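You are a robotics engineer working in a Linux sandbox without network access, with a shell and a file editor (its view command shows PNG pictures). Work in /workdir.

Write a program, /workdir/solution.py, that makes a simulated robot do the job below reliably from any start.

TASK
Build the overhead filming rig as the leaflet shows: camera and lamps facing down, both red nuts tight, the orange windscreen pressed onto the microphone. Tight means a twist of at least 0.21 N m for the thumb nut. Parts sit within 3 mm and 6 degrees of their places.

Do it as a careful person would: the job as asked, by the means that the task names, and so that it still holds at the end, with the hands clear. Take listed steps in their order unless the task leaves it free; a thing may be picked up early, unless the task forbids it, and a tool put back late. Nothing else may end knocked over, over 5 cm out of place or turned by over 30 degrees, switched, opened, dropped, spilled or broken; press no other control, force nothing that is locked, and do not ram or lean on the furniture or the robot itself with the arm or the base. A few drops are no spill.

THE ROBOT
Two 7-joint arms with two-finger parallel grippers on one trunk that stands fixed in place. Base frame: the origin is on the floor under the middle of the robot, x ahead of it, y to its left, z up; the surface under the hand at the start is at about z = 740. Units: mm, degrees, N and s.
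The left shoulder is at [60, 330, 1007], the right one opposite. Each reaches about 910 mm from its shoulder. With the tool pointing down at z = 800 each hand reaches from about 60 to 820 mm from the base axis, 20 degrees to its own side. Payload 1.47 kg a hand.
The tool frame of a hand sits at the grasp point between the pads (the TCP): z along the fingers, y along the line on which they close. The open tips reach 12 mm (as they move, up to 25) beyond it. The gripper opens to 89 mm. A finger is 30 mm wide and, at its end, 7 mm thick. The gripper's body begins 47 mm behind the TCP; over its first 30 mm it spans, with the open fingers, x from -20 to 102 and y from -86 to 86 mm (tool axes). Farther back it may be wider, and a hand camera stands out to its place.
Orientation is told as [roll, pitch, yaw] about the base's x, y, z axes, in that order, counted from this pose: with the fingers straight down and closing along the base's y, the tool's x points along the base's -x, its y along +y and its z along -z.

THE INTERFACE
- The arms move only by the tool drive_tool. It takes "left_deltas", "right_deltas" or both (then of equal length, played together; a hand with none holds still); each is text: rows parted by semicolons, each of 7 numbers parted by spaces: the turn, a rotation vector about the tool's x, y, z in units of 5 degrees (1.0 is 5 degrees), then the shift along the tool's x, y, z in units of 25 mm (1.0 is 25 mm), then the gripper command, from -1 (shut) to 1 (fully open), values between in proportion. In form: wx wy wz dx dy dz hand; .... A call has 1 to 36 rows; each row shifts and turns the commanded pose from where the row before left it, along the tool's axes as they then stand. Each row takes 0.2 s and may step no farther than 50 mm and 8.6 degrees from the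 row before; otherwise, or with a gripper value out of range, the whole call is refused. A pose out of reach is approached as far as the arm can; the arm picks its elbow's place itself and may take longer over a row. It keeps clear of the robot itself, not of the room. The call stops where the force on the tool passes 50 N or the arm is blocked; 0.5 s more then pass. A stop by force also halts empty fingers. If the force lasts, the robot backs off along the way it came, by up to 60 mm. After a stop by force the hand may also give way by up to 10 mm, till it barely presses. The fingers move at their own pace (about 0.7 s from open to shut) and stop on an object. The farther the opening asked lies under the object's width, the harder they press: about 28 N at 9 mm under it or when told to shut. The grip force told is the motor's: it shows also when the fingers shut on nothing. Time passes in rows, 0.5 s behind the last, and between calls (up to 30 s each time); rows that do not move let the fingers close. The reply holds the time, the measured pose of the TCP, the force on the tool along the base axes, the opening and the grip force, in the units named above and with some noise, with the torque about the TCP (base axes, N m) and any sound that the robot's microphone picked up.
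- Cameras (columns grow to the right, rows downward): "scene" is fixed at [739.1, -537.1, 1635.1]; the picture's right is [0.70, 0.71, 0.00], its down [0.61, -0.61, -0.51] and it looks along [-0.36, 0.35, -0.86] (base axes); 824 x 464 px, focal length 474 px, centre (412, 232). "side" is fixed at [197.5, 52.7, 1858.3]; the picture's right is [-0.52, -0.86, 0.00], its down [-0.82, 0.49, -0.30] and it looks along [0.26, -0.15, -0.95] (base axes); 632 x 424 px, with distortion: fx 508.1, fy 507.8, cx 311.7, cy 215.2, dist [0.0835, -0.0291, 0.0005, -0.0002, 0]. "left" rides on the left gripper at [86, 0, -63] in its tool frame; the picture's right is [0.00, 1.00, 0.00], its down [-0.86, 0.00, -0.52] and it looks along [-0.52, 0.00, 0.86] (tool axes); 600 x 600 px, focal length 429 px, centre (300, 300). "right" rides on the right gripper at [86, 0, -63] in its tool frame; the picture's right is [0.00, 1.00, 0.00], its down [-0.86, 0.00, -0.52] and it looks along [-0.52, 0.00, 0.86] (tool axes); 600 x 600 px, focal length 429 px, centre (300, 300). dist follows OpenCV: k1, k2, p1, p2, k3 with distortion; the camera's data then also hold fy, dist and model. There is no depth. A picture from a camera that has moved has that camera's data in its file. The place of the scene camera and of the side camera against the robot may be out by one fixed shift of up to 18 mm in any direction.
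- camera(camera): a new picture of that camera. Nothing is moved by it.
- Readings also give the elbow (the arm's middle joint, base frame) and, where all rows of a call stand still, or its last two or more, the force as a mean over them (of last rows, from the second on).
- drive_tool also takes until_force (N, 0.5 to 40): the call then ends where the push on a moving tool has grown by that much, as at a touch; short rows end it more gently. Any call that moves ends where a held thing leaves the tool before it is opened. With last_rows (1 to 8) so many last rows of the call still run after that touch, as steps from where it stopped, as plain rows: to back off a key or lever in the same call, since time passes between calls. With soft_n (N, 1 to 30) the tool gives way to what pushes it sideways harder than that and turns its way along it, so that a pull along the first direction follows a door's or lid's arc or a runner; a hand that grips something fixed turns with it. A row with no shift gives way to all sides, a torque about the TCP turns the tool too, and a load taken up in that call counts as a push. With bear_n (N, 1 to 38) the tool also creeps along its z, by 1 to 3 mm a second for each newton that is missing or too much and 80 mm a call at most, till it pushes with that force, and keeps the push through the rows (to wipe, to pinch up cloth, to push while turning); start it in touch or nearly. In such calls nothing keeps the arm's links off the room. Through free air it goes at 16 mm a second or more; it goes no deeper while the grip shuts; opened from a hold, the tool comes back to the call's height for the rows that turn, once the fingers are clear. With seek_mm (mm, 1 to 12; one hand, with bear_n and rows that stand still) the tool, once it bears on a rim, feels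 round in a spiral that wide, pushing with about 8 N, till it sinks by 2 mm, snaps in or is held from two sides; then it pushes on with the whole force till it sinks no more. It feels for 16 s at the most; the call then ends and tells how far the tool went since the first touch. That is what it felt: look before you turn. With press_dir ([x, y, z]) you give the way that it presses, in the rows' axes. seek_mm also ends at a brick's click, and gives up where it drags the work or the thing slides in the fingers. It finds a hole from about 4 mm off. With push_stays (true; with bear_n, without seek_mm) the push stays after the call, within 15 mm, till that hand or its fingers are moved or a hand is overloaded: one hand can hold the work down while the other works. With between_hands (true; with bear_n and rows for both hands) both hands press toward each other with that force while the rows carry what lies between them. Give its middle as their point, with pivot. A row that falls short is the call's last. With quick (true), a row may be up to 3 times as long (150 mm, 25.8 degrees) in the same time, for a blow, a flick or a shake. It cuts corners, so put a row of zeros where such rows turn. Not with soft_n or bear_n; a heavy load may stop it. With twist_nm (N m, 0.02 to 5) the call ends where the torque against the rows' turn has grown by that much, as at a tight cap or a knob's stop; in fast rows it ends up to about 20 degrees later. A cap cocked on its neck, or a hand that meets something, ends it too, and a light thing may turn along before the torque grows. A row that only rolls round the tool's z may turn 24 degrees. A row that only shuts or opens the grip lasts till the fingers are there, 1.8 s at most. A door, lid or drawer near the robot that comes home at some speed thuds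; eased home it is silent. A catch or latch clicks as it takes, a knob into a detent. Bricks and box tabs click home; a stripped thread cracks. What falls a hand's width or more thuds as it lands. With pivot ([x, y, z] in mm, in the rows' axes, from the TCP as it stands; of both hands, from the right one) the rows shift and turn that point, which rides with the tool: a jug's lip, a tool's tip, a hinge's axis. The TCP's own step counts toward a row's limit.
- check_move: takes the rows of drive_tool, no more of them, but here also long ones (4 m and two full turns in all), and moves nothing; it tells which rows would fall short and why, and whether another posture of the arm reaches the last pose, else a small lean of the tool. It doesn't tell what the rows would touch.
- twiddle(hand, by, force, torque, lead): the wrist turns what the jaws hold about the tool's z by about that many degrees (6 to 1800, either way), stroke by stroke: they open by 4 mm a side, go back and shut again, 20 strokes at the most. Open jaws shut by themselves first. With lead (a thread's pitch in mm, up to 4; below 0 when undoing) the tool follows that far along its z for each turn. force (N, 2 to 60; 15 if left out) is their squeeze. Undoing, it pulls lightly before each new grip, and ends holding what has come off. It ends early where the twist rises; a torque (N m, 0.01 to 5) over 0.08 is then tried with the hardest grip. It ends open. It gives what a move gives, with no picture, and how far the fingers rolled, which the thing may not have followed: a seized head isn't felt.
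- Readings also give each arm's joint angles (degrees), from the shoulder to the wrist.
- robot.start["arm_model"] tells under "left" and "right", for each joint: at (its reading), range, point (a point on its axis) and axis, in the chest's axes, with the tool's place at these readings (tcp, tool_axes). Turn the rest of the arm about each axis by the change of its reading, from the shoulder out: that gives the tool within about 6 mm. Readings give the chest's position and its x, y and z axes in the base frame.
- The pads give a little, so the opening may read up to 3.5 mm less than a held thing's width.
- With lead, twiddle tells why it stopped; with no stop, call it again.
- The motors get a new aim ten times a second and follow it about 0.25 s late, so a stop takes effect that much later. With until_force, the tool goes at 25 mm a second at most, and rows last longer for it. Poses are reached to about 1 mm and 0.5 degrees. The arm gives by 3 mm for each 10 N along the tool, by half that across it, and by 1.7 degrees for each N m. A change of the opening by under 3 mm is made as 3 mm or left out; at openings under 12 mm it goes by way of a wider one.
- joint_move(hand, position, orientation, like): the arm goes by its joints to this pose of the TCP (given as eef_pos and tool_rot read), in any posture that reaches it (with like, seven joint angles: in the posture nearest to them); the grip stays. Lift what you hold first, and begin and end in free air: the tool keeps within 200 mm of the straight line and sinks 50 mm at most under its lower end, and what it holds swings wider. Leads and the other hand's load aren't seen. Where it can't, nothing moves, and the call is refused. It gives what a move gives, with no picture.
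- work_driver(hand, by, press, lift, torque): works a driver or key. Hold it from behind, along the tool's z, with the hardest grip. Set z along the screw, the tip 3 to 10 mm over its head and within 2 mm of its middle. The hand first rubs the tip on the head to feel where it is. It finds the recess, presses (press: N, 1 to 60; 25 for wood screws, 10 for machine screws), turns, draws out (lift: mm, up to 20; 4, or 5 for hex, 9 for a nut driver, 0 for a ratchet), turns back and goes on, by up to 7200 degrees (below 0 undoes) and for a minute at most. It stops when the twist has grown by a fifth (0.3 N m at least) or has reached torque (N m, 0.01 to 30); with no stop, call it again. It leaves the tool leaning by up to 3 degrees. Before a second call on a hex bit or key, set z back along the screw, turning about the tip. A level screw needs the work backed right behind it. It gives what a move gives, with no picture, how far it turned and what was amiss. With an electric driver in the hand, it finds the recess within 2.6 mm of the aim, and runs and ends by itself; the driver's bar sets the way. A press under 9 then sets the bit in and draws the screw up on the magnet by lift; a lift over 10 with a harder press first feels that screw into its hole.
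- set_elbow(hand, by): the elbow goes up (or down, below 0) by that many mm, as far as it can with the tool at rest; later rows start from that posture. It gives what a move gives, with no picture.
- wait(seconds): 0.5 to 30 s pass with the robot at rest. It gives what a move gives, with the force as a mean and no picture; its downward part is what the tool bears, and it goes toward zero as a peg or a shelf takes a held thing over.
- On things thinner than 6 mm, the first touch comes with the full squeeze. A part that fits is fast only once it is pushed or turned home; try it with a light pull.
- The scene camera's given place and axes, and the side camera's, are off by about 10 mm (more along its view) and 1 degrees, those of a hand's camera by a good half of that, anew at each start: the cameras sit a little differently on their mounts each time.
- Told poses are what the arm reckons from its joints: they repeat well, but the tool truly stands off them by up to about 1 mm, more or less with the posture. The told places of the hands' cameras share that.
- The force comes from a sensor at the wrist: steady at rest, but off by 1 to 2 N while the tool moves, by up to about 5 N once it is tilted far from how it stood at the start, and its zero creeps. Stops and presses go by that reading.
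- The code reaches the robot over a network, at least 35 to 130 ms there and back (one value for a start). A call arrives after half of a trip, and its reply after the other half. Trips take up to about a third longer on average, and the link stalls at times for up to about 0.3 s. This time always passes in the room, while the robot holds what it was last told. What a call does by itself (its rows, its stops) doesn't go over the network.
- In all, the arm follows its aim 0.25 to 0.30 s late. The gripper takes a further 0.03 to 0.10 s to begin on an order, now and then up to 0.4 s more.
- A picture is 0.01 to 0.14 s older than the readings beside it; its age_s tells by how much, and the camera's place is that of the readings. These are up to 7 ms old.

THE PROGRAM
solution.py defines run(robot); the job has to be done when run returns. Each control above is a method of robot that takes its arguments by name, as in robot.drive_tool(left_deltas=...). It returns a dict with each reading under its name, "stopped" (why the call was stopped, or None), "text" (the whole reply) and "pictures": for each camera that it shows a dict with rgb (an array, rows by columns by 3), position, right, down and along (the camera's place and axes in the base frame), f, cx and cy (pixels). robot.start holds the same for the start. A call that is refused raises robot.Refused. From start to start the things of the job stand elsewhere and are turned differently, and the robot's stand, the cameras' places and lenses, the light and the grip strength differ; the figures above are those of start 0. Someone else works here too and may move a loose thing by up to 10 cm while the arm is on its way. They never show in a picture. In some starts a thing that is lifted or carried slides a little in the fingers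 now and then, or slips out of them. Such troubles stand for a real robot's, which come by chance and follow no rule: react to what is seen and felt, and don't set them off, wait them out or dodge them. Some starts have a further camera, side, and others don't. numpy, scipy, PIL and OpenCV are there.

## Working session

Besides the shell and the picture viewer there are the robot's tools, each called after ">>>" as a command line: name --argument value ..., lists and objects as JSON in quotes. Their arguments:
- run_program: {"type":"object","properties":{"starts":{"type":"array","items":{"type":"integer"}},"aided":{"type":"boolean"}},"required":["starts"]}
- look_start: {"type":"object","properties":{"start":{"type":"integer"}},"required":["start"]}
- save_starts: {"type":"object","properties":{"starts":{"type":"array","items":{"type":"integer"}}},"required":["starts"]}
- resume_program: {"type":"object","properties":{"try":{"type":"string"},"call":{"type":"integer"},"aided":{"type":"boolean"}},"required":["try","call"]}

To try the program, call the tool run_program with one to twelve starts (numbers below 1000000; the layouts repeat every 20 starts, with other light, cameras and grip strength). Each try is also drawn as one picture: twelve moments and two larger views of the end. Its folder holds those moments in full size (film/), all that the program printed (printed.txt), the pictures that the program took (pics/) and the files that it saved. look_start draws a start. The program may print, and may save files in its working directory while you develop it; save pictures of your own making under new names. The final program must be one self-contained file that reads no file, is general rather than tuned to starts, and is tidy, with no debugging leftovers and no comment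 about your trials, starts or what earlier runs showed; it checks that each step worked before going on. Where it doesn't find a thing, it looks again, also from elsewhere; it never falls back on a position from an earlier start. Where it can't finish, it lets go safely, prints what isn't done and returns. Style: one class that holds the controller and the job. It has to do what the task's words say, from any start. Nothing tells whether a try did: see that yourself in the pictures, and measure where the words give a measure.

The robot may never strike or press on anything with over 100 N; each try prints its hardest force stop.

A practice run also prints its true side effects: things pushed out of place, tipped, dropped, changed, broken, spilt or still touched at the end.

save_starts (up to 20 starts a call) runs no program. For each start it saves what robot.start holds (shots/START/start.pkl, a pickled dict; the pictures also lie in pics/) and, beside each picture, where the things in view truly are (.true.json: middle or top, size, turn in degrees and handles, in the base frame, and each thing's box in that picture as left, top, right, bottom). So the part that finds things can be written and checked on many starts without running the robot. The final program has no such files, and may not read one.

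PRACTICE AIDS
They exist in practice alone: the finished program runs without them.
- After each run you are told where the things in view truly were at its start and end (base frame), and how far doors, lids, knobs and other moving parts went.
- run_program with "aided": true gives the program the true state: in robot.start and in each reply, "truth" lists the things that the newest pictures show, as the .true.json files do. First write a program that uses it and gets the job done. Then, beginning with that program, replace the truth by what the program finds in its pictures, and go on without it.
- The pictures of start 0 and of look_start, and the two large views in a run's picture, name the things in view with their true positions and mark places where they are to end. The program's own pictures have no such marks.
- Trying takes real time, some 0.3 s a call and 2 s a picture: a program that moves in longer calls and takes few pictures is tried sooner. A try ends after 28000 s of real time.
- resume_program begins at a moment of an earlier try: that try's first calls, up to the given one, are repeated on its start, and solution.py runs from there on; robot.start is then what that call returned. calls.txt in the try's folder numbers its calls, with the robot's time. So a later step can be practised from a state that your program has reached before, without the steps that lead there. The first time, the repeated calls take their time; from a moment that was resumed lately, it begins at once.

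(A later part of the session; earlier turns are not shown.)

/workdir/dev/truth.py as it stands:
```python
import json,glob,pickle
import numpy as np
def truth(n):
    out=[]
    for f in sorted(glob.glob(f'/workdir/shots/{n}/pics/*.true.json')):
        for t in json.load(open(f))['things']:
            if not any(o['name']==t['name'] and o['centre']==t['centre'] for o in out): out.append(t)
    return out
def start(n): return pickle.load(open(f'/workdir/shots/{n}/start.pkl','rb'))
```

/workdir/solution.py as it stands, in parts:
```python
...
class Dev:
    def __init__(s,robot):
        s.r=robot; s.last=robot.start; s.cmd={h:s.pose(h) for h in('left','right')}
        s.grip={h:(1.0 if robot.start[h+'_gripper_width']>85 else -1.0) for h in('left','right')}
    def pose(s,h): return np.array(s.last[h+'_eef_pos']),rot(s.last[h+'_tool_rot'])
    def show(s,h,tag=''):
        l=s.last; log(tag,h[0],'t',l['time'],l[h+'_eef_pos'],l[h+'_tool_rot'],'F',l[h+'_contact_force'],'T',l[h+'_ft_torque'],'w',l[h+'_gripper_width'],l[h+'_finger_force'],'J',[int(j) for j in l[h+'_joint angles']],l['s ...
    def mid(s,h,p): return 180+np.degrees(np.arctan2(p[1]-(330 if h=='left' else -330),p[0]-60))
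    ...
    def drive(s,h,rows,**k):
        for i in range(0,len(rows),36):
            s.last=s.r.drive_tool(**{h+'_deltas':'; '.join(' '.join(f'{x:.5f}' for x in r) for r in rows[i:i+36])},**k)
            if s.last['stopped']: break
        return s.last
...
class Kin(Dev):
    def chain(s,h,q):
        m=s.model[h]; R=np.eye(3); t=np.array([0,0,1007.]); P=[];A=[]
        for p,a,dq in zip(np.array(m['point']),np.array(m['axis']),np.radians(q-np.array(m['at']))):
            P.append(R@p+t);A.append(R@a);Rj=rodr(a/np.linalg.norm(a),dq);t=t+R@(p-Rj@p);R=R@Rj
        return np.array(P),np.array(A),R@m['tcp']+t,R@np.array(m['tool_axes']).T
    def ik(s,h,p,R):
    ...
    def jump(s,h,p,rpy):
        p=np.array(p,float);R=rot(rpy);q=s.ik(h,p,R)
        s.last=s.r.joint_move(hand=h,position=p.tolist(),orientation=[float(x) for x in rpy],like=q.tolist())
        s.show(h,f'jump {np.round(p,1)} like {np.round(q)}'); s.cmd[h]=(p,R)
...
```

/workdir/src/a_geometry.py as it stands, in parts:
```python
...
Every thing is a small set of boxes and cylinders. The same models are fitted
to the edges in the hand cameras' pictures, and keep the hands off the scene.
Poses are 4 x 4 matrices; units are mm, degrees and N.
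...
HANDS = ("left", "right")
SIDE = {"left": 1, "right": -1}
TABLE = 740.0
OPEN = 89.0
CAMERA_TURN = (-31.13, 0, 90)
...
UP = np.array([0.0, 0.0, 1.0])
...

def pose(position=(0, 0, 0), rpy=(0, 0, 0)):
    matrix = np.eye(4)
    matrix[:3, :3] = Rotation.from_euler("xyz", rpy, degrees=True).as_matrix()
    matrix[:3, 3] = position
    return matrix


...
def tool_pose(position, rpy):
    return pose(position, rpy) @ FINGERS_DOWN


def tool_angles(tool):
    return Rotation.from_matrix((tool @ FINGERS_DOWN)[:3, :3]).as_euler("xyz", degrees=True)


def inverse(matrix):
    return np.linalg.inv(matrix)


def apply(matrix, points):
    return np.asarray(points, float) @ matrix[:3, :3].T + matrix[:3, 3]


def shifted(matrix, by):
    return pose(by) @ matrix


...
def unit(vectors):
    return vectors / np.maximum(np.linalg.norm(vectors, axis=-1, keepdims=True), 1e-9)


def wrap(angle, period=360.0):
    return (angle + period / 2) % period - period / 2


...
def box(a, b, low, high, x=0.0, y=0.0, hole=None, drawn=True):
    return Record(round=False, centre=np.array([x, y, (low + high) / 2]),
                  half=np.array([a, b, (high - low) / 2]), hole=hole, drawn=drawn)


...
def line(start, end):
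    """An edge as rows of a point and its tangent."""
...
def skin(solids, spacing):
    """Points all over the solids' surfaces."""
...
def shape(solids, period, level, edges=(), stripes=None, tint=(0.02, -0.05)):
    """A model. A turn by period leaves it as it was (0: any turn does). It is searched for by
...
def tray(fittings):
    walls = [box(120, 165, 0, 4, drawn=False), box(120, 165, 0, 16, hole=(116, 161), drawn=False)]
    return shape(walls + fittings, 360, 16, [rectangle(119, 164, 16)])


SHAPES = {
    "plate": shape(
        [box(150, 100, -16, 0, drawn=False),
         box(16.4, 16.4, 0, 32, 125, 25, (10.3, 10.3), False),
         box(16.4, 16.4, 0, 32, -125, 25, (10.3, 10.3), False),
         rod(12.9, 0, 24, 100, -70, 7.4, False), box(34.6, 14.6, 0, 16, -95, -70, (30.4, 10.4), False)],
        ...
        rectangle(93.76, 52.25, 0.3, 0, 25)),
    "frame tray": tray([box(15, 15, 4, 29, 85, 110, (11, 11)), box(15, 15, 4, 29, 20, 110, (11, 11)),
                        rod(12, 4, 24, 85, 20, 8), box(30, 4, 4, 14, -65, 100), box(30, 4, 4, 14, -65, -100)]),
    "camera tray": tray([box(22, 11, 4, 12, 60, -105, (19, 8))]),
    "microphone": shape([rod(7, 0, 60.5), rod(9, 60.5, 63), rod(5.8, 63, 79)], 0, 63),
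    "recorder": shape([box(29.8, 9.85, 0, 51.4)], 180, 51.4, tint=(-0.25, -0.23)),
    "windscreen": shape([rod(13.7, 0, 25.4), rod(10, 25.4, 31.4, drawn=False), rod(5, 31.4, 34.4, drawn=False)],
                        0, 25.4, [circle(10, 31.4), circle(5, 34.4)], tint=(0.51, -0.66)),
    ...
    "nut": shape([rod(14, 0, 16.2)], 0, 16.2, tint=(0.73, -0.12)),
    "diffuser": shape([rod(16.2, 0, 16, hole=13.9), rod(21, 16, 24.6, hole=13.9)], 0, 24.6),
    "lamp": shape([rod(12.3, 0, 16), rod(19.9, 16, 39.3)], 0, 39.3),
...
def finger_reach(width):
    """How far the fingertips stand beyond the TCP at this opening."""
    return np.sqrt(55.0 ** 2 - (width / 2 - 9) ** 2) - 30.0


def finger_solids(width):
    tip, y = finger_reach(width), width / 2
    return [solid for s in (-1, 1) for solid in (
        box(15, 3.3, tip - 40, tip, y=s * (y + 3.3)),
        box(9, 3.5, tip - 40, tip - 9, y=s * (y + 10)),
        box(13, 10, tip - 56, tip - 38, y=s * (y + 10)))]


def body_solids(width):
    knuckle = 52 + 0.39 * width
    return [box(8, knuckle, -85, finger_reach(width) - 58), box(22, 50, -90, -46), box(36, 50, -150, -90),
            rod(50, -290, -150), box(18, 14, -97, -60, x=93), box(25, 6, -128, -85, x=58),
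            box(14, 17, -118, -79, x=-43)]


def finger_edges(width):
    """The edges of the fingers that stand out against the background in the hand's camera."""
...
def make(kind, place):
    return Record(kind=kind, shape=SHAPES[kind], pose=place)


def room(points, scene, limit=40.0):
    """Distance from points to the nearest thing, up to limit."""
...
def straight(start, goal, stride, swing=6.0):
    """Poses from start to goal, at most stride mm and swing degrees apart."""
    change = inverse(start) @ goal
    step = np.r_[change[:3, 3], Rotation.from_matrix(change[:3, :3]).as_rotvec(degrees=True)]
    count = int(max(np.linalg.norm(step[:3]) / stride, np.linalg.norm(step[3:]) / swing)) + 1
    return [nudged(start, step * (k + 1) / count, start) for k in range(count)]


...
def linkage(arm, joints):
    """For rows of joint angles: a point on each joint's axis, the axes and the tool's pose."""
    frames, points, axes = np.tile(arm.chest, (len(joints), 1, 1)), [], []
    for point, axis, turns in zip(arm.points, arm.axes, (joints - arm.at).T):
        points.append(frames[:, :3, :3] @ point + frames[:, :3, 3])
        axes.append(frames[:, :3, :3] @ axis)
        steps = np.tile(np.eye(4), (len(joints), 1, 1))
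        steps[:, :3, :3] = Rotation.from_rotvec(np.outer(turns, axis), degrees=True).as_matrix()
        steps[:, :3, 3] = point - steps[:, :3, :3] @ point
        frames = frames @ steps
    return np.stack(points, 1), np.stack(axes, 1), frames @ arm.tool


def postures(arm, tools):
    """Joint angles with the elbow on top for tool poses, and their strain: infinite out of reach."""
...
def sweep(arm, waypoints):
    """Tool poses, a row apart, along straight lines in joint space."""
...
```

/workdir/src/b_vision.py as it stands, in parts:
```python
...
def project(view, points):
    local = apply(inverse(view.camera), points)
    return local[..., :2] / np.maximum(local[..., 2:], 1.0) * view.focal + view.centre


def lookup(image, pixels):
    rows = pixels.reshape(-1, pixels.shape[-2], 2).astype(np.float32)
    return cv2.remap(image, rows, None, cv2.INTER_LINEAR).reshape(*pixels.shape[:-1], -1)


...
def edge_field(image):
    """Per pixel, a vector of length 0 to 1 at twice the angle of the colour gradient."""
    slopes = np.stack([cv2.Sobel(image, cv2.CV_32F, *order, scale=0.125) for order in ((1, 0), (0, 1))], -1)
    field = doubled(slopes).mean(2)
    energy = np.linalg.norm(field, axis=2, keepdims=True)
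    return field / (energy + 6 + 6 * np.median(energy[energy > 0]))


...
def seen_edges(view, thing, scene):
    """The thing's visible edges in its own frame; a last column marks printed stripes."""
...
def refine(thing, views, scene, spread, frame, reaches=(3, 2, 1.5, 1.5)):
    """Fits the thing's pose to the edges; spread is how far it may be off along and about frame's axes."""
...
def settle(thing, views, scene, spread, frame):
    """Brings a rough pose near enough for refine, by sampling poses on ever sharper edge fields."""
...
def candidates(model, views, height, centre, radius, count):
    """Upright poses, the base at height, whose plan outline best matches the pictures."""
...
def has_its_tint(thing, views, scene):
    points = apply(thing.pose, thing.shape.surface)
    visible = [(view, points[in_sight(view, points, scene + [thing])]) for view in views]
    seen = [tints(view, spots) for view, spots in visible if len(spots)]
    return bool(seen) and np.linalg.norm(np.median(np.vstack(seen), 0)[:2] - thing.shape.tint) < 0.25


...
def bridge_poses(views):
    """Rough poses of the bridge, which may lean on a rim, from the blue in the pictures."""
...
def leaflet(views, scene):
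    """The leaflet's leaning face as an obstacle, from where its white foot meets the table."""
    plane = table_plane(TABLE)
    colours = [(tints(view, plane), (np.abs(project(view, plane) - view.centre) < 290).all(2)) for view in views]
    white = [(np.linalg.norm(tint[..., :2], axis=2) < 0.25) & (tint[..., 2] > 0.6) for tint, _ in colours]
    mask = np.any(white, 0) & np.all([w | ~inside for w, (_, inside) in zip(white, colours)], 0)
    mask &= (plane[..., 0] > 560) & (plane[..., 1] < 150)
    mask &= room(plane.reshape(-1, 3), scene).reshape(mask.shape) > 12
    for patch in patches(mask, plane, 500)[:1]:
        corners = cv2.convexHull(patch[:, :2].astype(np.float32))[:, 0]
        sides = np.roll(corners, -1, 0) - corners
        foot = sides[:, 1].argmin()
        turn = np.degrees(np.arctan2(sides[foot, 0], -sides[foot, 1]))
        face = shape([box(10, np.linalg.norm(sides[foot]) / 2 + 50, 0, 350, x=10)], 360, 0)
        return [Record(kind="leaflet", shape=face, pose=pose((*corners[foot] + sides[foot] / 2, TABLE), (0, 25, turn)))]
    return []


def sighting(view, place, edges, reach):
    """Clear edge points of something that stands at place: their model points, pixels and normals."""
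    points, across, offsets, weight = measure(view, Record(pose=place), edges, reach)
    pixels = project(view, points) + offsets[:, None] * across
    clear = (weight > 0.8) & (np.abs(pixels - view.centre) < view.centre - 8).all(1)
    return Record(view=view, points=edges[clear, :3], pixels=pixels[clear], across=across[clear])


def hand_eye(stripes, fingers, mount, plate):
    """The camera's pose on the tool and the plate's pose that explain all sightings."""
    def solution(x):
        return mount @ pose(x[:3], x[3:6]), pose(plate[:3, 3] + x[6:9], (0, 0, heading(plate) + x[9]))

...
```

View /workdir/v/out.png

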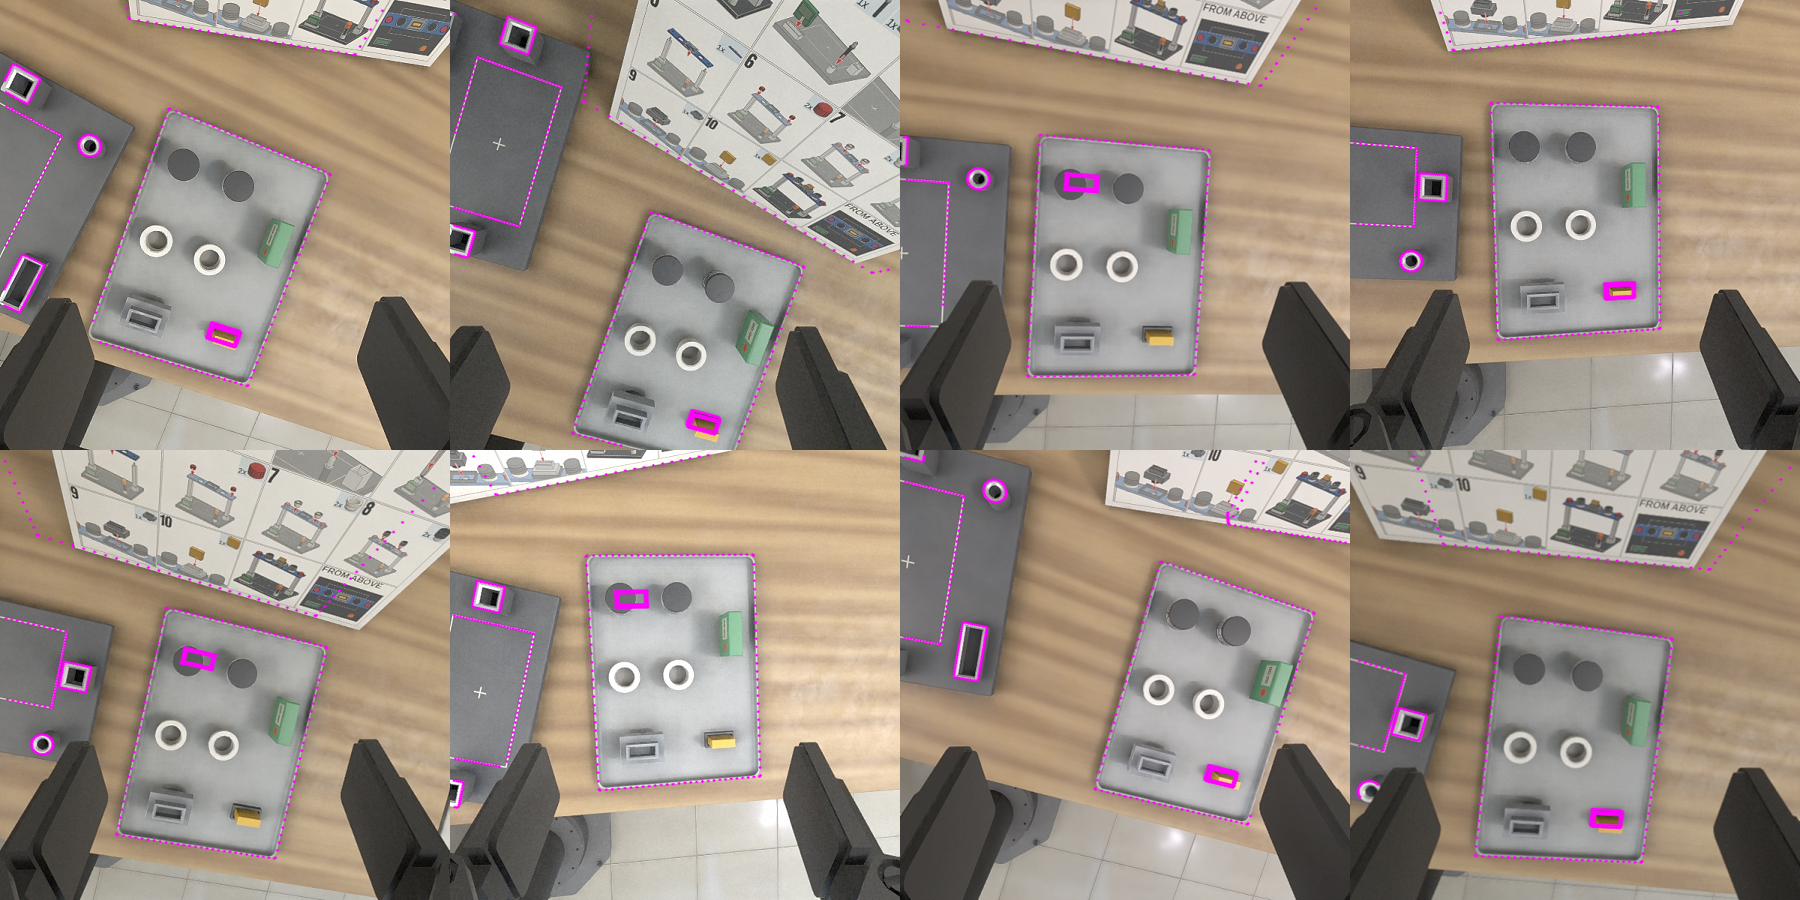

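```bash
cd /workdir; python3 - <<'E'
s=open('src/b_vision.py').read()
a=s.index("        foot = sides[:, 1].argmin()"); b=s.index("    return []\n\n\ndef sighting")
s=s[:a]+'''        foot = sides[:, 1].argmin()
        place = pose((*corners[foot], TABLE), (0, 0, np.degrees(np.arctan2(sides[foot, 0], -sides[foot, 1]))))
        local = apply(inverse(place), patch)
        span = local[local[:, 0] < 60, 1]
        face = box(10, np.ptp(span) / 2 + 30, 0, 350, x=10, y=(span.min() + span.max()) / 2)
        return [Record(kind="leaflet", shape=shape([face], 360, 0), pose=place @ pose(rpy=(0, 25, 0)), base=None)]
'''+s[b:]
open('src/b_vision.py','w').write(s)
s=open('src/a_geometry.py').read()
s=s.replace("pose=place)\n\n\ndef room","pose=place, base=None)\n\n\ndef room")
open('src/a_geometry.py','w').write(s)
E
cat > src/c_job.py <<'E'
# ---------------------------------------------------------------- the job

STOCK = {
    "left": {"frame tray": 1, "bridge": 1, "post": 2, "microphone": 1, "windscreen": 1, "nut": 2},
    "right": {"camera tray": 1, "recorder": 1, "diffuser": 2, "lamp": 2, "camera": 1, "battery": 1},
}
HOLDERS = {"post": [(85, 110, 4), (20, 110, 4)], "microphone": [(85, 20, 4)]}

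# Ways to hold a part: the hand's turn about the part's z, the width there, the fingertips' least height.
GRIPS = {
    "microphone": [(0, 12, 64.5)],
    "recorder": [(0, 20, 22), (90, 60, 22)],
    "windscreen": [(0, 28, 4)],
    "post": [(0, 20, 127)],
    "bridge": [(0, 49, 9), (90, 69, 9)],
    "nut": [(0, 28, 2)],
    "diffuser": [(0, 42, 17)],
    "lamp": [(0, 40, 19)],
    "camera": [(0, 21, 31.5), (90, 43, 31.5)],
    "battery": [(0, 12, 14), (90, 34, 14)],
}

# How deep a part goes into its seat, and the push that takes it home.
FITS = {
    "microphone": (24, 12), "recorder": (16, 12), "windscreen": (17, 14), "post": (32, 12), "bridge": (18, 12),
    "nut": (10, 4), "diffuser": (16, 12), "lamp": (16, 12), "camera": (14, 12), "battery": (12, 12),
}


class Setback(Exception):
    """A step went wrong in a way that a new attempt may mend."""


def hold(turn, width, lowest, tilt):
    """The tool's pose on a part, leaning by tilt about the line on which the fingers close."""
    slope = np.sin(np.radians(tilt))
    aside = min(8.0, 16 * slope)
    tips = tool_pose((0, 0, lowest + (15 - aside) * slope), (0, tilt, turn))
    return Record(pose=tips @ pose((aside, 0, -finger_reach(width))), width=width, lowest=lowest, tilt=tilt)


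def seat_pose(seat):
    """Where a part belongs: at an offset on one base, or midway between two."""
    if len(seat.bases) == 1:
        return seat.bases[0].pose @ pose(seat.offset)
    first, second = (apply(base.pose, seat.offset) for base in seat.bases)
    return pose((first + second) / 2, (0, 0, np.degrees(np.arctan2(*(second - first)[1::-1]))))


def vantage(eye, target, turn, mount):
    """The tool pose that puts the camera at eye, looking at target."""
    along = unit(target - eye)
    down = unit(np.cross(along, pose(rpy=(0, 0, turn))[:3, 1]))
    camera = pose(eye)
    camera[:3, :3] = np.c_[np.cross(down, along), down, along]
    return camera @ inverse(mount)


class RigBuilder:
    """Moves one hand at a time, keeps a model of the scene and fits the parts in the leaflet's order."""

    def __init__(self, robot):
        self.robot, self.reading = robot, robot.start
        self.arms = {hand: self.describe_arm(hand) for hand in HANDS}
        self.arm = self.arms["left"]
        self.scene = []
        self.plate = None
        self.held = None

    def describe_arm(self, hand):
        start = self.robot.start
        model = start["arm_model"][hand]
        chest, tool = pose(start["chest position"]), pose(model["tcp"])
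        tool[:3, :3] = Rotation.from_matrix(np.transpose(model["tool_axes"])).as_matrix()
        aim = tool_pose(start[f"{hand}_eef_pos"], start[f"{hand}_tool_rot"])
        return Record(hand=hand, side=SIDE[hand], chest=chest, tool=tool, at=np.array(model["at"]),
                      points=np.array(model["point"]), axes=unit(np.array(model["axis"])),
                      shoulder=apply(chest, model["point"][0]), aim=aim, opening=OPEN, grey=np.ones(3),
                      mount=pose(apply(inverse(aim), start["pictures"][hand]["position"]), CAMERA_TURN),
                      rest=tool_pose((330, 400 * SIDE[hand], 1120), (0, 0, 180)))

    # ------------------------------------------------------------ moving

    def call(self, control, **arguments):
        self.reading = getattr(self.robot, control)(**arguments)
        return self.reading["stopped"]

    def sensed(self, name):
        return self.reading[f"{self.arm.hand}_{name}"]

    def tool(self):
        return tool_pose(self.sensed("eef_pos"), self.sensed("tool_rot"))

    def drive(self, path, **options):
        """Plays tool poses as rows, and tells why that stopped, if it did."""
        arm = self.arm
        for first in range(0, len(path), 36):
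            rows = []
            for goal in path[first:first + 36]:
                step = inverse(arm.aim) @ goal
                turn = Rotation.from_matrix(step[:3, :3]).as_rotvec(degrees=True)
                rows.append(" ".join(f"{x:.5f}" for x in (*turn / 5, *step[:3, 3] / 25, 2 * arm.opening / OPEN - 1)))
                arm.aim = goal
            stopped = self.call("drive_tool", **{f"{arm.hand}_deltas": "; ".join(rows)}, **options)
            if stopped or options.keys() & {"soft_n", "bear_n"}:
                arm.aim = self.tool()
            if stopped:
                return stopped
        return None

    def move(self, goal, stride=20.0, **options):
        return self.drive(straight(self.arm.aim, goal, stride), **options)

    def rise(self, height, **options):
        return self.move(shifted(self.arm.aim, height * UP), 12.0, **options)

    def align(self, goal):
        """Comes down to goal in short steps, each making up for the error left by the one before."""
        for height in (6.0, 3.0, 0.0):
            self.arm.aim = self.tool()
            path = straight(self.arm.aim, shifted(goal, height * UP), 12.0, 3.0)
            if self.drive(path + path[-1:] * 2):
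                raise Setback("the hand met something")

    def set_fingers(self, opening):
        self.arm.opening = float(np.clip(opening, 0, OPEN))
        self.drive([self.arm.aim])

    def jump(self, goal):
        """Goes by the joints, which also puts the elbow on top."""
        self.call("joint_move", hand=self.arm.hand, position=goal[:3, 3].tolist(),
                  orientation=tool_angles(goal).tolist(), like=postures(self.arm, [goal])[0][0].tolist())
        self.arm.aim = goal

    def clearance(self, tools, opening, load=None, ignored=None):
        """For each tool pose, the room left round the hand and the points of its load."""
        scene = [thing for thing in self.scene if thing is not ignored and thing is not self.held]
        clouds = [(skin(finger_solids(opening), 6.0), 0.0), (skin(body_solids(opening), 14.0), 5.0)]
        gaps = []
        for cloud, margin in clouds + ([] if load is None else [(load, 0.0)]):
            points = np.vstack([apply(tool, cloud) for tool in tools])
            gap = np.minimum(room(points, scene), points[:, 2] - TABLE + 3)
            gaps.append(gap.reshape(len(tools), -1).min(1) - margin)
        return np.min(gaps, 0)

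    def ways_out(self, tool):
        """Joint waypoints that lift the hand from a pose and draw the arm in, each with its effort."""
        joints, strain = postures(self.arm, [shifted(tool, rise * UP) for rise in (0, 50, 110, 190, 280)])
        ways = []
        for level, lifted in enumerate(joints):
            if level == 0 or np.isfinite(strain[level]):
                tucked = np.array([lifted[0], -30, 0, 105, 0, 80, lifted[6]])
                for tuck in (0, 1, 2):
                    way = [joints[0]] + [lifted] * (level > 0) + [lifted + 0.4 * tuck * (tucked - lifted)] * (tuck > 0)
                    ways.append((level + 1.6 * tuck, way))
        return ways

    def route(self, goal):
        """The least roundabout path to goal that keeps well clear of the scene."""
        arm, best = self.arm, (np.inf, None)
        load = apply(self.held.in_hand, self.held.shape.surface[::3]) if self.held else None
        opening = self.sensed("gripper_width")
        ends = np.array([arm.aim, goal])
        at_ends = self.clearance(ends, opening, load)
        pairs = itertools.product(self.ways_out(arm.aim), self.ways_out(goal))
        for (_, out), (_, back) in sorted(pairs, key=lambda pair: pair[0][0] + pair[1][0]):
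            path = np.array(sweep(arm, out + back[::-1]))
            from_ends = np.linalg.norm(path[:, None, :3, 3] - ends[:, :3, 3], axis=2)
            wanted = np.minimum((at_ends - 3 + 0.15 * np.maximum(from_ends - 40, 0)).min(1), 30)
            shortfall = (wanted - self.clearance(path, opening, load)).max()
            if shortfall < best[0]:
                best = shortfall, path
            if shortfall <= 0:
                break
        if best[0] > 15:
            raise Setback("no clear way leads there")
        return list(best[1][:-1]) + [goal] * 3

    def travel(self, goal):
        if self.drive(self.route(goal)):
            raise Setback("the hand was stopped on its way")

    def park(self):
        if np.linalg.norm((self.arm.aim - self.arm.rest)[:3, 3]) > 5:
            self.travel(self.arm.rest)
            if abs(self.sensed("joint angles")[2]) > 6:
                self.jump(self.arm.rest)

    def use(self, hand):
        if hand != self.arm.hand:
            self.park()
            self.arm = self.arms[hand]

    # ------------------------------------------------------------ looking

    def look(self):
        arm = self.arm
        self.call("camera", camera=arm.hand)
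        picture = self.reading["pictures"][arm.hand]
        axes = np.transpose([picture["right"], picture["down"], picture["along"]])
        tool = pose(self.sensed("eef_pos"))
        tool[:3, :3] = Rotation.from_matrix(axes).as_matrix() @ pose(rpy=CAMERA_TURN)[:3, :3].T
        image = cv2.GaussianBlur(np.asarray(picture["rgb"], np.float32), (0, 0), 0.7)
        return Record(image=image, field=edge_field(image), tool=tool, camera=tool @ arm.mount,
                      focal=picture["f"], centre=np.array([picture["cx"], picture["cy"]]) - 0.5,
                      width=self.sensed("gripper_width"), grey=arm.grey)

    def look_at(self, target, eye, turn=0.0):
        """A picture of target from eye, or from as near to it as the arm comes with ease."""
        arm, eye = self.arm, np.array(eye, float)
        eyes = [eye + back * unit((arm.shoulder - eye) * [1, 1, 0]) for back in range(0, 400, 20)]
        bearing = np.degrees(np.arctan2(*(eye - arm.shoulder)[1::-1]))
        tools = [vantage(point, np.array(target, float), bearing + 180 + turn, arm.mount) for point in eyes]
        cost = postures(arm, tools)[1] + 0.05 * np.arange(len(eyes))
        cost[self.clearance(tools, arm.opening) < 25] = np.inf
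        if not np.isfinite(cost.min()):
            raise Setback("no place to look from is in reach")
        self.travel(tools[cost.argmin()])
        self.call("wait", seconds=0.5)
        return self.look()

    def others(self, thing):
        return [other for other in self.scene if other is not thing]

    def shift_riders(self, thing, change):
        for rider in self.scene:
            if rider.base is thing:
                rider.pose = change @ rider.pose
                self.shift_riders(rider, change)

    def track(self, thing, views, least=0.4):
        """Updates a thing's pose from pictures; False if they do not show it about there."""
        others, before = self.others(thing), thing.pose
        tipping = {"plate": 0.0, "bridge": 2.0}.get(thing.kind, 0.7)
        spread = np.array([2, 2, 0.7, tipping, tipping, 2.0 if thing.shape.period else 0.0])
        trials = [make(thing.kind, before), make(thing.kind, before)]
        settle(trials[1], views, others, 1.5 * spread, before)
        for trial in trials:
            refine(trial, views, others, spread, trial.pose)
        scores = [support(trial, views, others) for trial in trials]
        if max(scores) < least:
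            return False
        thing.pose = trials[scores[1] > scores[0] + 0.03].pose
        self.shift_riders(thing, thing.pose @ inverse(before))
        return True

    def find_plate(self, view, centre, radius):
        plates = [make("plate", place) for place in candidates(SHAPES["plate"], [view], TABLE + 16, centre, radius, 2)]
        for plate in plates:
            refine(plate, [view], [], [8, 8, 10, 1, 1, 3], plate.pose, (10, 7, 5, 3, 2, 1.5))
        plate = max(plates, key=lambda trial: support(trial, [view], []))
        return plate if support(plate, [view], []) > 0.78 else None

    def search_plate(self):
        for x, y in ((530, 20), (480, 170), (480, -130), (640, 20)):
            view = self.look_at((x + 20, y, TABLE), (x, y + 20, 1230))
            plate = self.find_plate(view, np.array([x, y, TABLE]), 220)
            if plate:
                return plate
        raise Setback("the plate is not in sight")

    def calibrate(self):
        """Finds how the hand's camera sits, from the plate's printed frame and the fingers."""
        arm, centre = self.arm, apply(self.plate.pose, (0, 15, 0))
        out = unit((centre - arm.shoulder) * [1, 1, 0])
        across = np.cross(UP, out)
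        stripes = []
        for offset, turn in ((-30 * out + 50 * across, -75), (110 * out, 0), (-30 * out - 50 * across, 75)):
            view = self.look_at(centre, centre + offset + 340 * UP, turn)
            plate = self.find_plate(view, centre, 40)
            if not plate:
                raise Setback("the plate is no longer where it was")
            edges = seen_edges(view, plate, [])
            stripes.append(sighting(view, plate.pose, edges[edges[:, 6] > 0], 1.5))
        views = [sight.view for sight in stripes]
        mount, place, _ = hand_eye(stripes, [], arm.mount, plate.pose)
        for reach in (5, 2):
            fingers = []
            for view in views:
                view.camera, edges = view.tool @ mount, finger_edges(view.width)
                fingers.append(sighting(view, view.tool, np.c_[edges, np.zeros(len(edges))], reach))
            mount, place, miss = hand_eye(stripes, fingers, mount, place)
        if miss > 0.5:
            raise Setback("the pictures of the plate disagree")
        arm.mount, self.plate.pose = mount, place
        field = apply(place, line((-80, 50, 0), (80, 50, 0))[:, :3])
        arm.grey = np.median(lookup(views[0].image, project(views[0], field)), 0) + 1

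    def look_around(self, centre):
        side = self.arm.side
        return [self.look_at((centre[0] + dx, centre[1] + dy, TABLE), (centre[0] + ex, centre[1] + ey, 1200))
                for dx, dy, ex, ey in ((-60, 0, -110, 0), (-10, 30 * side, -20, 80 * side), (70, 0, 110, -70 * side))]

    def rough_poses(self, kind, views, centre):
        if kind == "bridge":
            return bridge_poses(views)
        if kind.endswith("tray"):
            return candidates(SHAPES[kind], views, TABLE, centre, 220, 2)
        trays = [thing for thing in self.scene if thing.kind == "frame tray"]
        held_upright = [tray.pose @ pose(holder) for tray in trays for holder in HOLDERS.get(kind, [])]
        return held_upright + candidates(SHAPES[kind], views, TABLE + 4, centre, 240, 6)

    def spot(self, kind, count, views, centre):
        """Adds up to count things of a kind to the scene, the best confirmed first."""
        model = SHAPES[kind]
        spread = np.array([8, 6, 7, 10, 4, 3] if kind == "bridge" else [2, 2, 2, 0, 0, 3 if model.period else 0], float)
        ranked = []
        for place in self.rough_poses(kind, views, centre):
            thing = make(kind, place)
            settle(thing, views, self.scene, spread, place)
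            refine(thing, views, self.scene, np.minimum(spread, 3), thing.pose)
            if has_its_tint(thing, views, self.scene):
                ranked.append((support(thing, views, self.scene), thing))
        for score, thing in sorted(ranked, key=lambda entry: -entry[0]):
            middle = apply(thing.pose, [model.middle])
            taken = any(np.linalg.norm(middle - apply(other.pose, other.shape.middle)) < 18 for other in self.scene)
            if count and score > (0.33 if kind.endswith("tray") else 0.48) and not taken:
                self.scene.append(thing)
                count -= 1

    def missing(self, stock):
        have = [thing.kind for thing in self.scene]
        return {kind: count - have.count(kind) for kind, count in stock.items() if count > have.count(kind)}

    def take_stock(self):
        """Finds the tray on this hand's side of the plate, and the parts on and around it."""
        side, stock = self.arm.side, STOCK[self.arm.hand]
        corners = apply(self.plate.pose, [(x, y, 0) for x in (-150, 150) for y in (-100, 100)])
        centre = np.array([510, side * ((side * corners[:, 1]).max() + 170), TABLE])
        for offset in ((0, 0, 0), (30, 50 * side, 0), (-30, -30 * side, 0)):
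            views = self.look_around(centre + offset)
            for kind, count in self.missing(stock).items():
                self.spot(kind, count, views, centre)
                centre = next((thing.pose[:3, 3] for thing in self.scene if thing.kind == next(iter(stock))), centre)
            if side < 0 and self.missing({"leaflet": 1}):
                self.scene += leaflet(views, self.scene)
            if not self.missing(stock):
                return

    def survey(self):
        for hand in HANDS:
            self.arm = self.arms[hand]
            self.rise(max(1120 - self.arm.aim[2, 3], 0))
        for hand in reversed(HANDS):
            self.arm = self.arms[hand]
            self.jump(self.arm.rest)
        self.plate = self.search_plate()
        self.scene.append(self.plate)
        for hand in HANDS:
            self.use(hand)
            self.calibrate()
            self.take_stock()

    # ------------------------------------------------------------ handling parts

    def best_turn(self, arm, part, place, grasp, lift):
        """Of the turns that leave a part as it is, the one that suits the arm best, and its cost."""
        turns = [pose(rpy=(0, 0, turn)) for turn in np.arange(0, 360, part.shape.period or 15)]
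        tools = [place @ turn @ grasp.pose for turn in turns]
        cost = postures(arm, tools)[1] + postures(arm, [shifted(tool, lift * UP) for tool in tools])[1]
        for k in np.flatnonzero(np.isfinite(cost)):
            way = [shifted(tools[k], height * UP) for height in (3, lift / 2, lift)]
            gap = self.clearance(way, grasp.width + 12, ignored=part)
            cost[k] += np.inf if gap.min() < 2 else (np.maximum(1 - gap / (4, 12, 15), 0) ** 2).sum()
        return cost.min(), turns[cost.argmin()]

    def plan(self, part, seat):
        """The hand and the hold with which the part can be both taken and fitted."""
        best = np.inf, None, None
        for tilt in (0, 8, 16, 23, 30, 37, 44):
            for arm, grip in itertools.product(self.arms.values(), GRIPS[part.kind]):
                grasp = hold(*grip, tilt)
                cost = tilt / 25 + (part.kind not in STOCK[arm.hand]) + 0.3 * GRIPS[part.kind].index(grip)
                for place, lift in ((part.pose, 45), (seat_pose(seat), FITS[part.kind][0] + 25)):
                    if cost < best[0]:
                        cost += self.best_turn(arm, part, place, grasp, lift)[0]
                if cost < best[0]:
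                    best = cost, arm.hand, grasp
        if best[1] is None:
            raise Setback(f"no hand can take the {part.kind} to its place")
        return best[1:]

    def pick(self, part, grasp):
        part.pose = part.pose @ self.best_turn(self.arm, part, part.pose, grasp, 45)[1]
        lift = max(45, part.shape.top - grasp.lowest + 15)
        self.set_fingers(grasp.width + 12)
        self.travel(shifted(part.pose @ grasp.pose, lift * UP))
        if not self.track(part, [self.look()]):
            self.scene = self.others(part)
            raise Setback(f"the {part.kind} is no longer where it was")
        goal = part.pose @ grasp.pose
        self.move(shifted(goal, (lift - 10) * UP))
        if self.move(shifted(goal, 6 * UP), 5.0, until_force=8):
            self.rise(lift)
            raise Setback(f"the fingers met something by the {part.kind}")
        self.align(goal)
        self.set_fingers(0)
        if abs(self.sensed("gripper_width") - grasp.width) > 3.5:
            self.set_fingers(grasp.width + 12)
            self.rise(lift)
            raise Setback(f"the fingers missed the {part.kind}")
        part.in_hand = inverse(grasp.pose)
        part.grasp, part.base, self.held = grasp, None, part
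        self.rise(40)

    def check_hold(self, view):
        """Measures how the part sits between the fingers."""
        part = self.held
        others, expected = self.others(part), view.tool @ part.in_hand
        pads = view.tool @ pose((0, 0, finger_reach(view.width) - 8))
        trials = [make(part.kind, expected), make(part.kind, expected)]
        settle(trials[1], [view], others, np.array([4, 0.3, 4, 0.3, 6, 0.3]), pads)
        for trial in trials:
            refine(trial, [view], others, [1, 0.4, 1, 0.4, 1.5, 0.4], pads)
        scores = [support(trial, [view], others) for trial in trials]
        part.pose = trials[scores[1] > scores[0] + 0.05].pose
        part.in_hand = inverse(view.tool) @ part.pose
        return max(scores)

    def bring(self, seat):
        """Carries the held part over its seat, measures both, and gives the tool's pose with the part home."""
        part, depth = self.held, FITS[self.held.kind][0]
        part.grasp.pose = inverse(part.in_hand)
        turn = self.best_turn(self.arm, part, seat_pose(seat), part.grasp, depth + 25)[1]
        home = seat_pose(seat) @ turn @ inverse(part.in_hand)
        back = -unit(home[:3, 0] * [1, 1, 0])
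        self.travel(shifted(home, (depth + 25) * UP + 25 * back))
        view = self.look()
        self.check_hold(view)
        for base in [self.plate] + [base for base in seat.bases if base is not self.plate]:
            self.track(base, [view])
        return seat_pose(seat) @ turn @ inverse(part.in_hand)

    def insert(self, home):
        part = self.held
        depth, push = FITS[part.kind]
        self.align(shifted(home, (depth + 3) * UP))
        self.move(shifted(home, -6 * UP), 3.0, until_force=push, soft_n=3)
        return self.tool()[2, 3] - home[2, 3]

    def release(self, seat):
        part, self.held = self.held, None
        part.pose, part.base = self.tool() @ part.in_hand, seat.bases[0]
        self.set_fingers(part.grasp.width + 12)
        self.rise(max(45, part.shape.top - part.grasp.lowest + 15))
        self.track(part, [self.look()])

    def fit(self, kind, bases, offset):
        seat = Record(bases=bases, offset=offset)
        part = next(thing for thing in self.scene if thing.kind == kind and thing.base is None)
        hand, grasp = self.plan(part, seat)
        self.use(hand)
        self.pick(part, grasp)
        self.check_hold(self.look())
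        self.insert(self.bring(seat))
        self.release(seat)
        return part
E
cat > dev/wrap.py <<'E'


# ================================================================ development wrapper
import pickle, time, base64, zlib, traceback
np.set_printoptions(precision=1, suppress=True, linewidth=200)
def log(*a):
    with open('log.txt', 'a') as f: print(*a, file=f)
def brief(P): return f"{P[:3,3]} {Rotation.from_matrix(P[:3,:3]).as_euler('xyz',degrees=True)}"
def delta(A,B):
    D=inverse(A)@B; return f"d{D[:3,3]} r{Rotation.from_matrix(D[:3,:3]).as_rotvec(degrees=True)}"
_support = support
SCORES=[]
def support(thing, views, scene):
    s=_support(thing, views, scene); SCORES.append(round(float(s),2)); return s
def slim(things): return [(t.kind,t.pose.copy()) for t in things if t.kind in SHAPES]
class Dev(RigBuilder):
    n=0; pics=0
    def call(self, control, **a):
        r=super().call(control, **a); self.n+=1; l=self.reading; h=self.arm.hand
        if control=='camera': return r
        o={k:v for k,v in a.items() if not k.endswith('deltas') and k not in('hand','like','position','orientation')}
        rows=sum(v.count(';')+1 for k,v in a.items() if k.endswith('deltas'))
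        extra={k:v for k,v in l.items() if not k.startswith(('left','right','chest','time','text','stopped','pictures','truth','arm_model'))}
        known=tuple(k+':' for k in l); text=[t for t in l['text'].split('\n') if t and not t.startswith(known)]
        log(f"  #{self.n} t{l['time']} {h[0]} {control[:5]}{rows or ''} {o or ''} p{l[h+'_eef_pos']} {l[h+'_tool_rot']} e{self.tool()[:3,3]-self.arm.aim[:3,3]} F{l[h+'_contact_force']} T{l[h+'_ft_torque']} w{l[h+'_gripper_width']} J{[int(j) for j in l[h+'_joint angles']]}", l['stopped'] or '', extra or '', *[t for t in text if not l['stopped'] or l['stopped'] not in t])
        return r
    def look(self):
        v=super().look(); v.n=self.n
        ok,jpg=cv2.imencode('.png',self.reading['pictures'][self.arm.hand]['rgb'])
        pickle.dump(dict(png=jpg,view={k:x for k,x in vars(v).items() if k not in('image','field')},scene=slim(self.scene),held=self.held and (self.held.kind,self.held.in_hand),truth=self.reading.get('truth')),open(f'view_{self.n:04d}.pkl','wb'))
        log(f'  #{self.n} picture'); return v
    def track(self, thing, views, *a, **k):
        b=thing.pose; SCORES.clear(); r=super().track(thing, views, *a, **k); log('track',thing.kind,r,SCORES,brief(thing.pose),'moved',thing.pose[:3,3]-b[:3,3],delta(b,thing.pose).split(' r')[1],self.err(thing)); return r
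    def err(self,thing):
        T=[t for t in self.reading.get('truth') or [] if thing.kind.split()[-1] in t['name'].split()[-1]]
        if not T: return ''
        c=apply(thing.pose,thing.shape.middle); t=min(T,key=lambda t:np.linalg.norm(c-t['centre'])); return f"vs truth {c-t['centre']} tilt {t['tilt']}"
    def check_hold(self, view):
        b=self.held.in_hand; SCORES.clear(); r=super().check_hold(view); log('hold',self.held.kind,SCORES,delta(b,self.held.in_hand),self.err(self.held)); return r
    def spot(self,kind,count,views,centre,*a):
        n=len(self.scene); SCORES.clear(); t=time.process_time(); r=super().spot(kind,count,views,centre,*a); log('spot',kind,SCORES,[brief(t.pose) for t in self.scene[n:]],f'{time.process_time()-t:.1f}s'); return r
    def calibrate(self):
        b=self.arm.mount; super().calibrate(); log('mount',delta(b,self.arm.mount),'plate',brief(self.plate.pose))
    def plan(self,part,seat):
        t=time.process_time(); r=super().plan(part,seat); log('PLAN',part.kind,r[0],'w',r[1].width,'tilt',r[1].tilt,f'{time.process_time()-t:.1f}s'); return r
    def route(self,goal):
        t=time.process_time(); r=super().route(goal); t=time.process_time()-t
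        if t>1.5: log(f'route {len(r)} rows {t:.1f}s')
        return r
    def insert(self,*a):
        r=super().insert(*a); log('INSERT',self.held and self.held.kind,r); return r
    def save(self,name=None):
        state={k:v for k,v in vars(self).items() if k not in('robot','reading')}
        pickle.dump(state,open(f'state_{self.n:04d}.pkl','wb')); log('== checkpoint',self.n,name or '')
    def restore(self,blob):
        vars(self).update(pickle.loads(zlib.decompress(base64.b64decode(blob))))
        for t in self.scene:
            if t.kind in SHAPES: t.shape=SHAPES[t.kind]
    def all(self,kind): return [t for t in self.scene if t.kind==kind]
E
cat > dev/mk.py <<'E'
#!/usr/bin/env python3
"""mk.py EXPERIMENT [run call] -> solution.py ;  mk.py final"""
import sys,glob,pickle,zlib,base64
src='\n\n'.join(open(f).read() for f in sorted(glob.glob('/workdir/src/*.py')))
if sys.argv[1]!='final':
    blob=None
    if len(sys.argv)>2:
        st=pickle.load(open(glob.glob(f'/workdir/runs/{sys.argv[2]}*/state_{int(sys.argv[3]):04d}.pkl')[0],'rb'))
        for t in st['scene']:
            if t.kind!='leaflet': t.shape=None
        blob=base64.b64encode(zlib.compress(pickle.dumps(st))).decode()
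    src+=open('/workdir/dev/wrap.py').read()+f'\nSTATE={blob!r}\n'+open(f'/workdir/dev/{sys.argv[1]}.py').read()
    src+='''
def run(robot):
    d=Dev(robot)
    if STATE: d.restore(STATE)
    try: experiment(d)
    except Exception: log(traceback.format_exc()); print('EXC',traceback.format_exc().splitlines()[-1])
'''
open('/workdir/solution.py','w').write(src); compile(src,'s','exec')
E
chmod +x dev/mk.py
cat > dev/e1.py <<'E'
def experiment(d):
    d.survey(); d.save('survey'); p=d.plate
    mic=d.fit('microphone',[p],(100,-70,0)); d.fit('recorder',[p],(-95,-70,0)); d.fit('windscreen',[mic],(0,0,63)); d.save()
    xs=sorted((125,-125),key=lambda x:-np.linalg.norm(apply(p.pose,(x,25,0))-d.arms['left'].shoulder))
    posts=[d.fit('post',[p],(x,25,0)) for x in xs]; d.save('posts')
E
dev/mk.py e1; cat > /tmp/a.py <<'E'
import sys; sys.path.insert(0,'dev')
from truth import *
exec(open('solution.py').read())
r=Record(start=start(1)); d=RigBuilder(r)
for h in HANDS:
    a=d.arms[h]; t=time.time(); print(postures(a,[a.rest,tool_pose((700,0,900),(0,20,150)),tool_pose((780,0,900),(0,0,150))]),time.time()-t,a.mount)
    T=vantage(np.array([520,40,1230.]),np.array([540,20,740.]),150,a.mount); print(T[:3,3],tool_angles(T))
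d.arm.aim=d.arm.rest; t=time.time(); print(len(d.route(T)),time.time()-t)
E
python3 /tmp/a.py
```

```text
(array([[-14.5, -37.2,   0. , 124.3,   0. ,  92.9, -14.5],
       [ 27.1,  39.3,   0. ,  79.1,   1.5,  41.7,  -3.9],
       [ 24.6,  64.3,   0. ,  31.2,   0. ,  83.7,  -5.4]]), array([ 0.,  0., inf])) 0.009194135665893555 [[  0.   -0.9  -0.5  86.7]
 [  1.    0.    0.   -0.2]
 [  0.   -0.5   0.9 -62.9]
 [  0.    0.    0.    1. ]]
[ 487.8   56.6 1129.2] [  1.   34.3 150.5]
(array([[-14.5, -37.1,   0. , 124.3,  -0. ,  92.9, -14.5],
       [ 32.3,  48.6,   0. ,  60.3, -19.9,  62.9,  70.2],
       [ 24.6,  64.3,   0. ,  31.2,   0. ,  83.7,  54.6]]), array([ 0.,  0., inf])) 0.0073435306549072266 [[  0.   -0.9  -0.5  86. ]
 [  1.    0.    0.    1. ]
 [  0.   -0.5   0.9 -63.2]
 [  0.    0.    0.    1. ]]
[ 489.1   57.2 1129.3] [  1.   34.3 150.5]
17 0.013670921325683594
```

>>> run_program --starts '[0]' --aided true

```text
start 0: the program ran to its end; ended at 16 s after 7 calls; force stops 0; side effects: none; picture: runs/011_start0/film.png
truly, at the start (base frame, mm): filming plate middle [450.0, -28.0, 764.0], turned -176.0 degrees; camera bridge middle [477.0, 367.0, 757.0], turned 1.0 degrees; square post middle [520.0, 210.0, 833.0], turned -89.0 degrees; lamp diffuser middle [383.0, -296.0, 756.0], turned -85.0 degrees; puck lamp middle [488.0, -287.0, 764.0], turned -85.0 degrees; square post middle [521.0, 145.0, 833.0], turned -89.0 degrees; lamp diffuser middle [389.0, -371.0, 756.0], turned -85.0 degrees; puck lamp middle [494.0, -362.0, 764.0], turned -85.0 degrees; video camera middle [285.0, -324.0, 765.0], turned -85.0 degrees; camera battery middle [295.0, -439.0, 759.0], turned -85.0 degrees; sound recorder middle [449.0, -441.0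, 770.0], turned 5.0 degrees; microphone middle [431.0, 143.0, 784.0], turned -89.0 degrees; thumb nut middle [294.0, 210.0, 752.0], turned -89.0 degrees; thumb nut middle [296.0, 142.0, 752.0], turned -89.0 degrees; microphone windscreen middle [380.0, 207.0, 761.0], turned -89.0 degrees; camera tray middle [394.0, -370.0, 748.0], turned -85.0 degrees
truly, at the end (base frame, mm): filming plate middle [450.0, -28.0, 764.0], turned -176.0 degrees; camera bridge middle [477.0, 367.0, 757.0], turned 1.0 degrees; square post middle [520.0, 210.0, 833.0], turned -89.0 degrees; lamp diffuser middle [383.0, -296.0, 756.0], turned -85.0 degrees; puck lamp middle [488.0, -287.0, 764.0], turned -85.0 degrees; square post middle [521.0, 145.0, 833.0], turned -89.0 degrees; lamp diffuser middle [389.0, -371.0, 756.0], turned -85.0 degrees; puck lamp middle [494.0, -362.0, 764.0], turned -85.0 degrees; video camera middle [285.0, -324.0, 765.0], turned -85.0 degrees; camera battery middle [295.0, -439.0, 759.0], turned -85.0 degrees; sound recorder middle [449.0, -441.0, 770.0], turned 5.0 degrees; microphone middle [431.0, 143.0, 784.0], turned -89.0 degrees; thumb nut middle [294.0, 210.0, 752.0], turned -89.0 degrees; thumb nut middle [296.0, 142.0, 752.0], turned -89.0 degrees; microphone windscreen middle [380.0, 207.0, 761.0], turned -89.0 degrees; camera tray middle [394.0, -370.0, 748.0], turned -85.0 degrees
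EXC KeyError: 'left_eef_pos'
```

```bash
cd /workdir; python3 - <<'E'
s=open('src/c_job.py').read()
s=s.replace('''        self.reading = getattr(self.robot, control)(**arguments)
        return self.reading["stopped"]
''','''        reply = getattr(self.robot, control)(**arguments)
        self.reading = {**self.reading, **reply}
        return reply.get("stopped")
''')
open('src/c_job.py','w').write(s)
E
dev/mk.py e1
```

```text
(no output)
```

>>> run_program --starts '[0]' --aided true

```text
start 0: the program ran to its end; ended at 57 s after 26 calls; force stops 0; side effects: none; picture: runs/012_start0/film.png
truly, at the start (base frame, mm): filming plate middle [450.0, -28.0, 764.0], turned -176.0 degrees; camera bridge middle [477.0, 367.0, 757.0], turned 1.0 degrees; square post middle [520.0, 210.0, 833.0], turned -89.0 degrees; lamp diffuser middle [383.0, -296.0, 756.0], turned -85.0 degrees; puck lamp middle [488.0, -287.0, 764.0], turned -85.0 degrees; square post middle [521.0, 145.0, 833.0], turned -89.0 degrees; lamp diffuser middle [389.0, -371.0, 756.0], turned -85.0 degrees; puck lamp middle [494.0, -362.0, 764.0], turned -85.0 degrees; video camera middle [285.0, -324.0, 765.0], turned -85.0 degrees; camera battery middle [295.0, -439.0, 759.0], turned -85.0 degrees; sound recorder middle [449.0, -441.0, 770.0], turned 5.0 degrees; microphone middle [431.0, 143.0, 784.0], turned -89.0 degrees; thumb nut middle [294.0, 210.0, 752.0], turned -89.0 degrees; thumb nut middle [296.0, 142.0, 752.0], turned -89.0 degrees; microphone windscreen middle [380.0, 207.0, 761.0], turned -89.0 degrees; camera tray middle [394.0, -370.0, 748.0], turned -85.0 degrees
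truly, at the end (base frame, mm): filming plate middle [450.0, -28.0, 764.0], turned -176.0 degrees; camera bridge middle [477.0, 367.0, 757.0], turned 1.0 degrees; square post middle [520.0, 210.0, 833.0], turned -89.0 degrees; lamp diffuser middle [383.0, -296.0, 756.0], turned -85.0 degrees; puck lamp middle [488.0, -287.0, 764.0], turned -85.0 degrees; square post middle [521.0, 145.0, 833.0], turned -89.0 degrees; lamp diffuser middle [389.0, -371.0, 756.0], turned -85.0 degrees; puck lamp middle [494.0, -362.0, 764.0], turned -85.0 degrees; video camera middle [285.0, -324.0, 765.0], turned -85.0 degrees; camera battery middle [295.0, -439.0, 759.0], turned -85.0 degrees; sound recorder middle [449.0, -441.0, 770.0], turned 5.0 degrees; microphone middle [431.0, 143.0, 784.0], turned -89.0 degrees; thumb nut middle [294.0, 210.0, 752.0], turned -89.0 degrees; thumb nut middle [296.0, 142.0, 752.0], turned -89.0 degrees; microphone windscreen middle [380.0, 207.0, 761.0], turned -89.0 degrees; frame tray middle [409.0, 228.0, 754.0], turned -89.0 degrees
EXC <run_path>.Setback: the hand was stopped on its way
```

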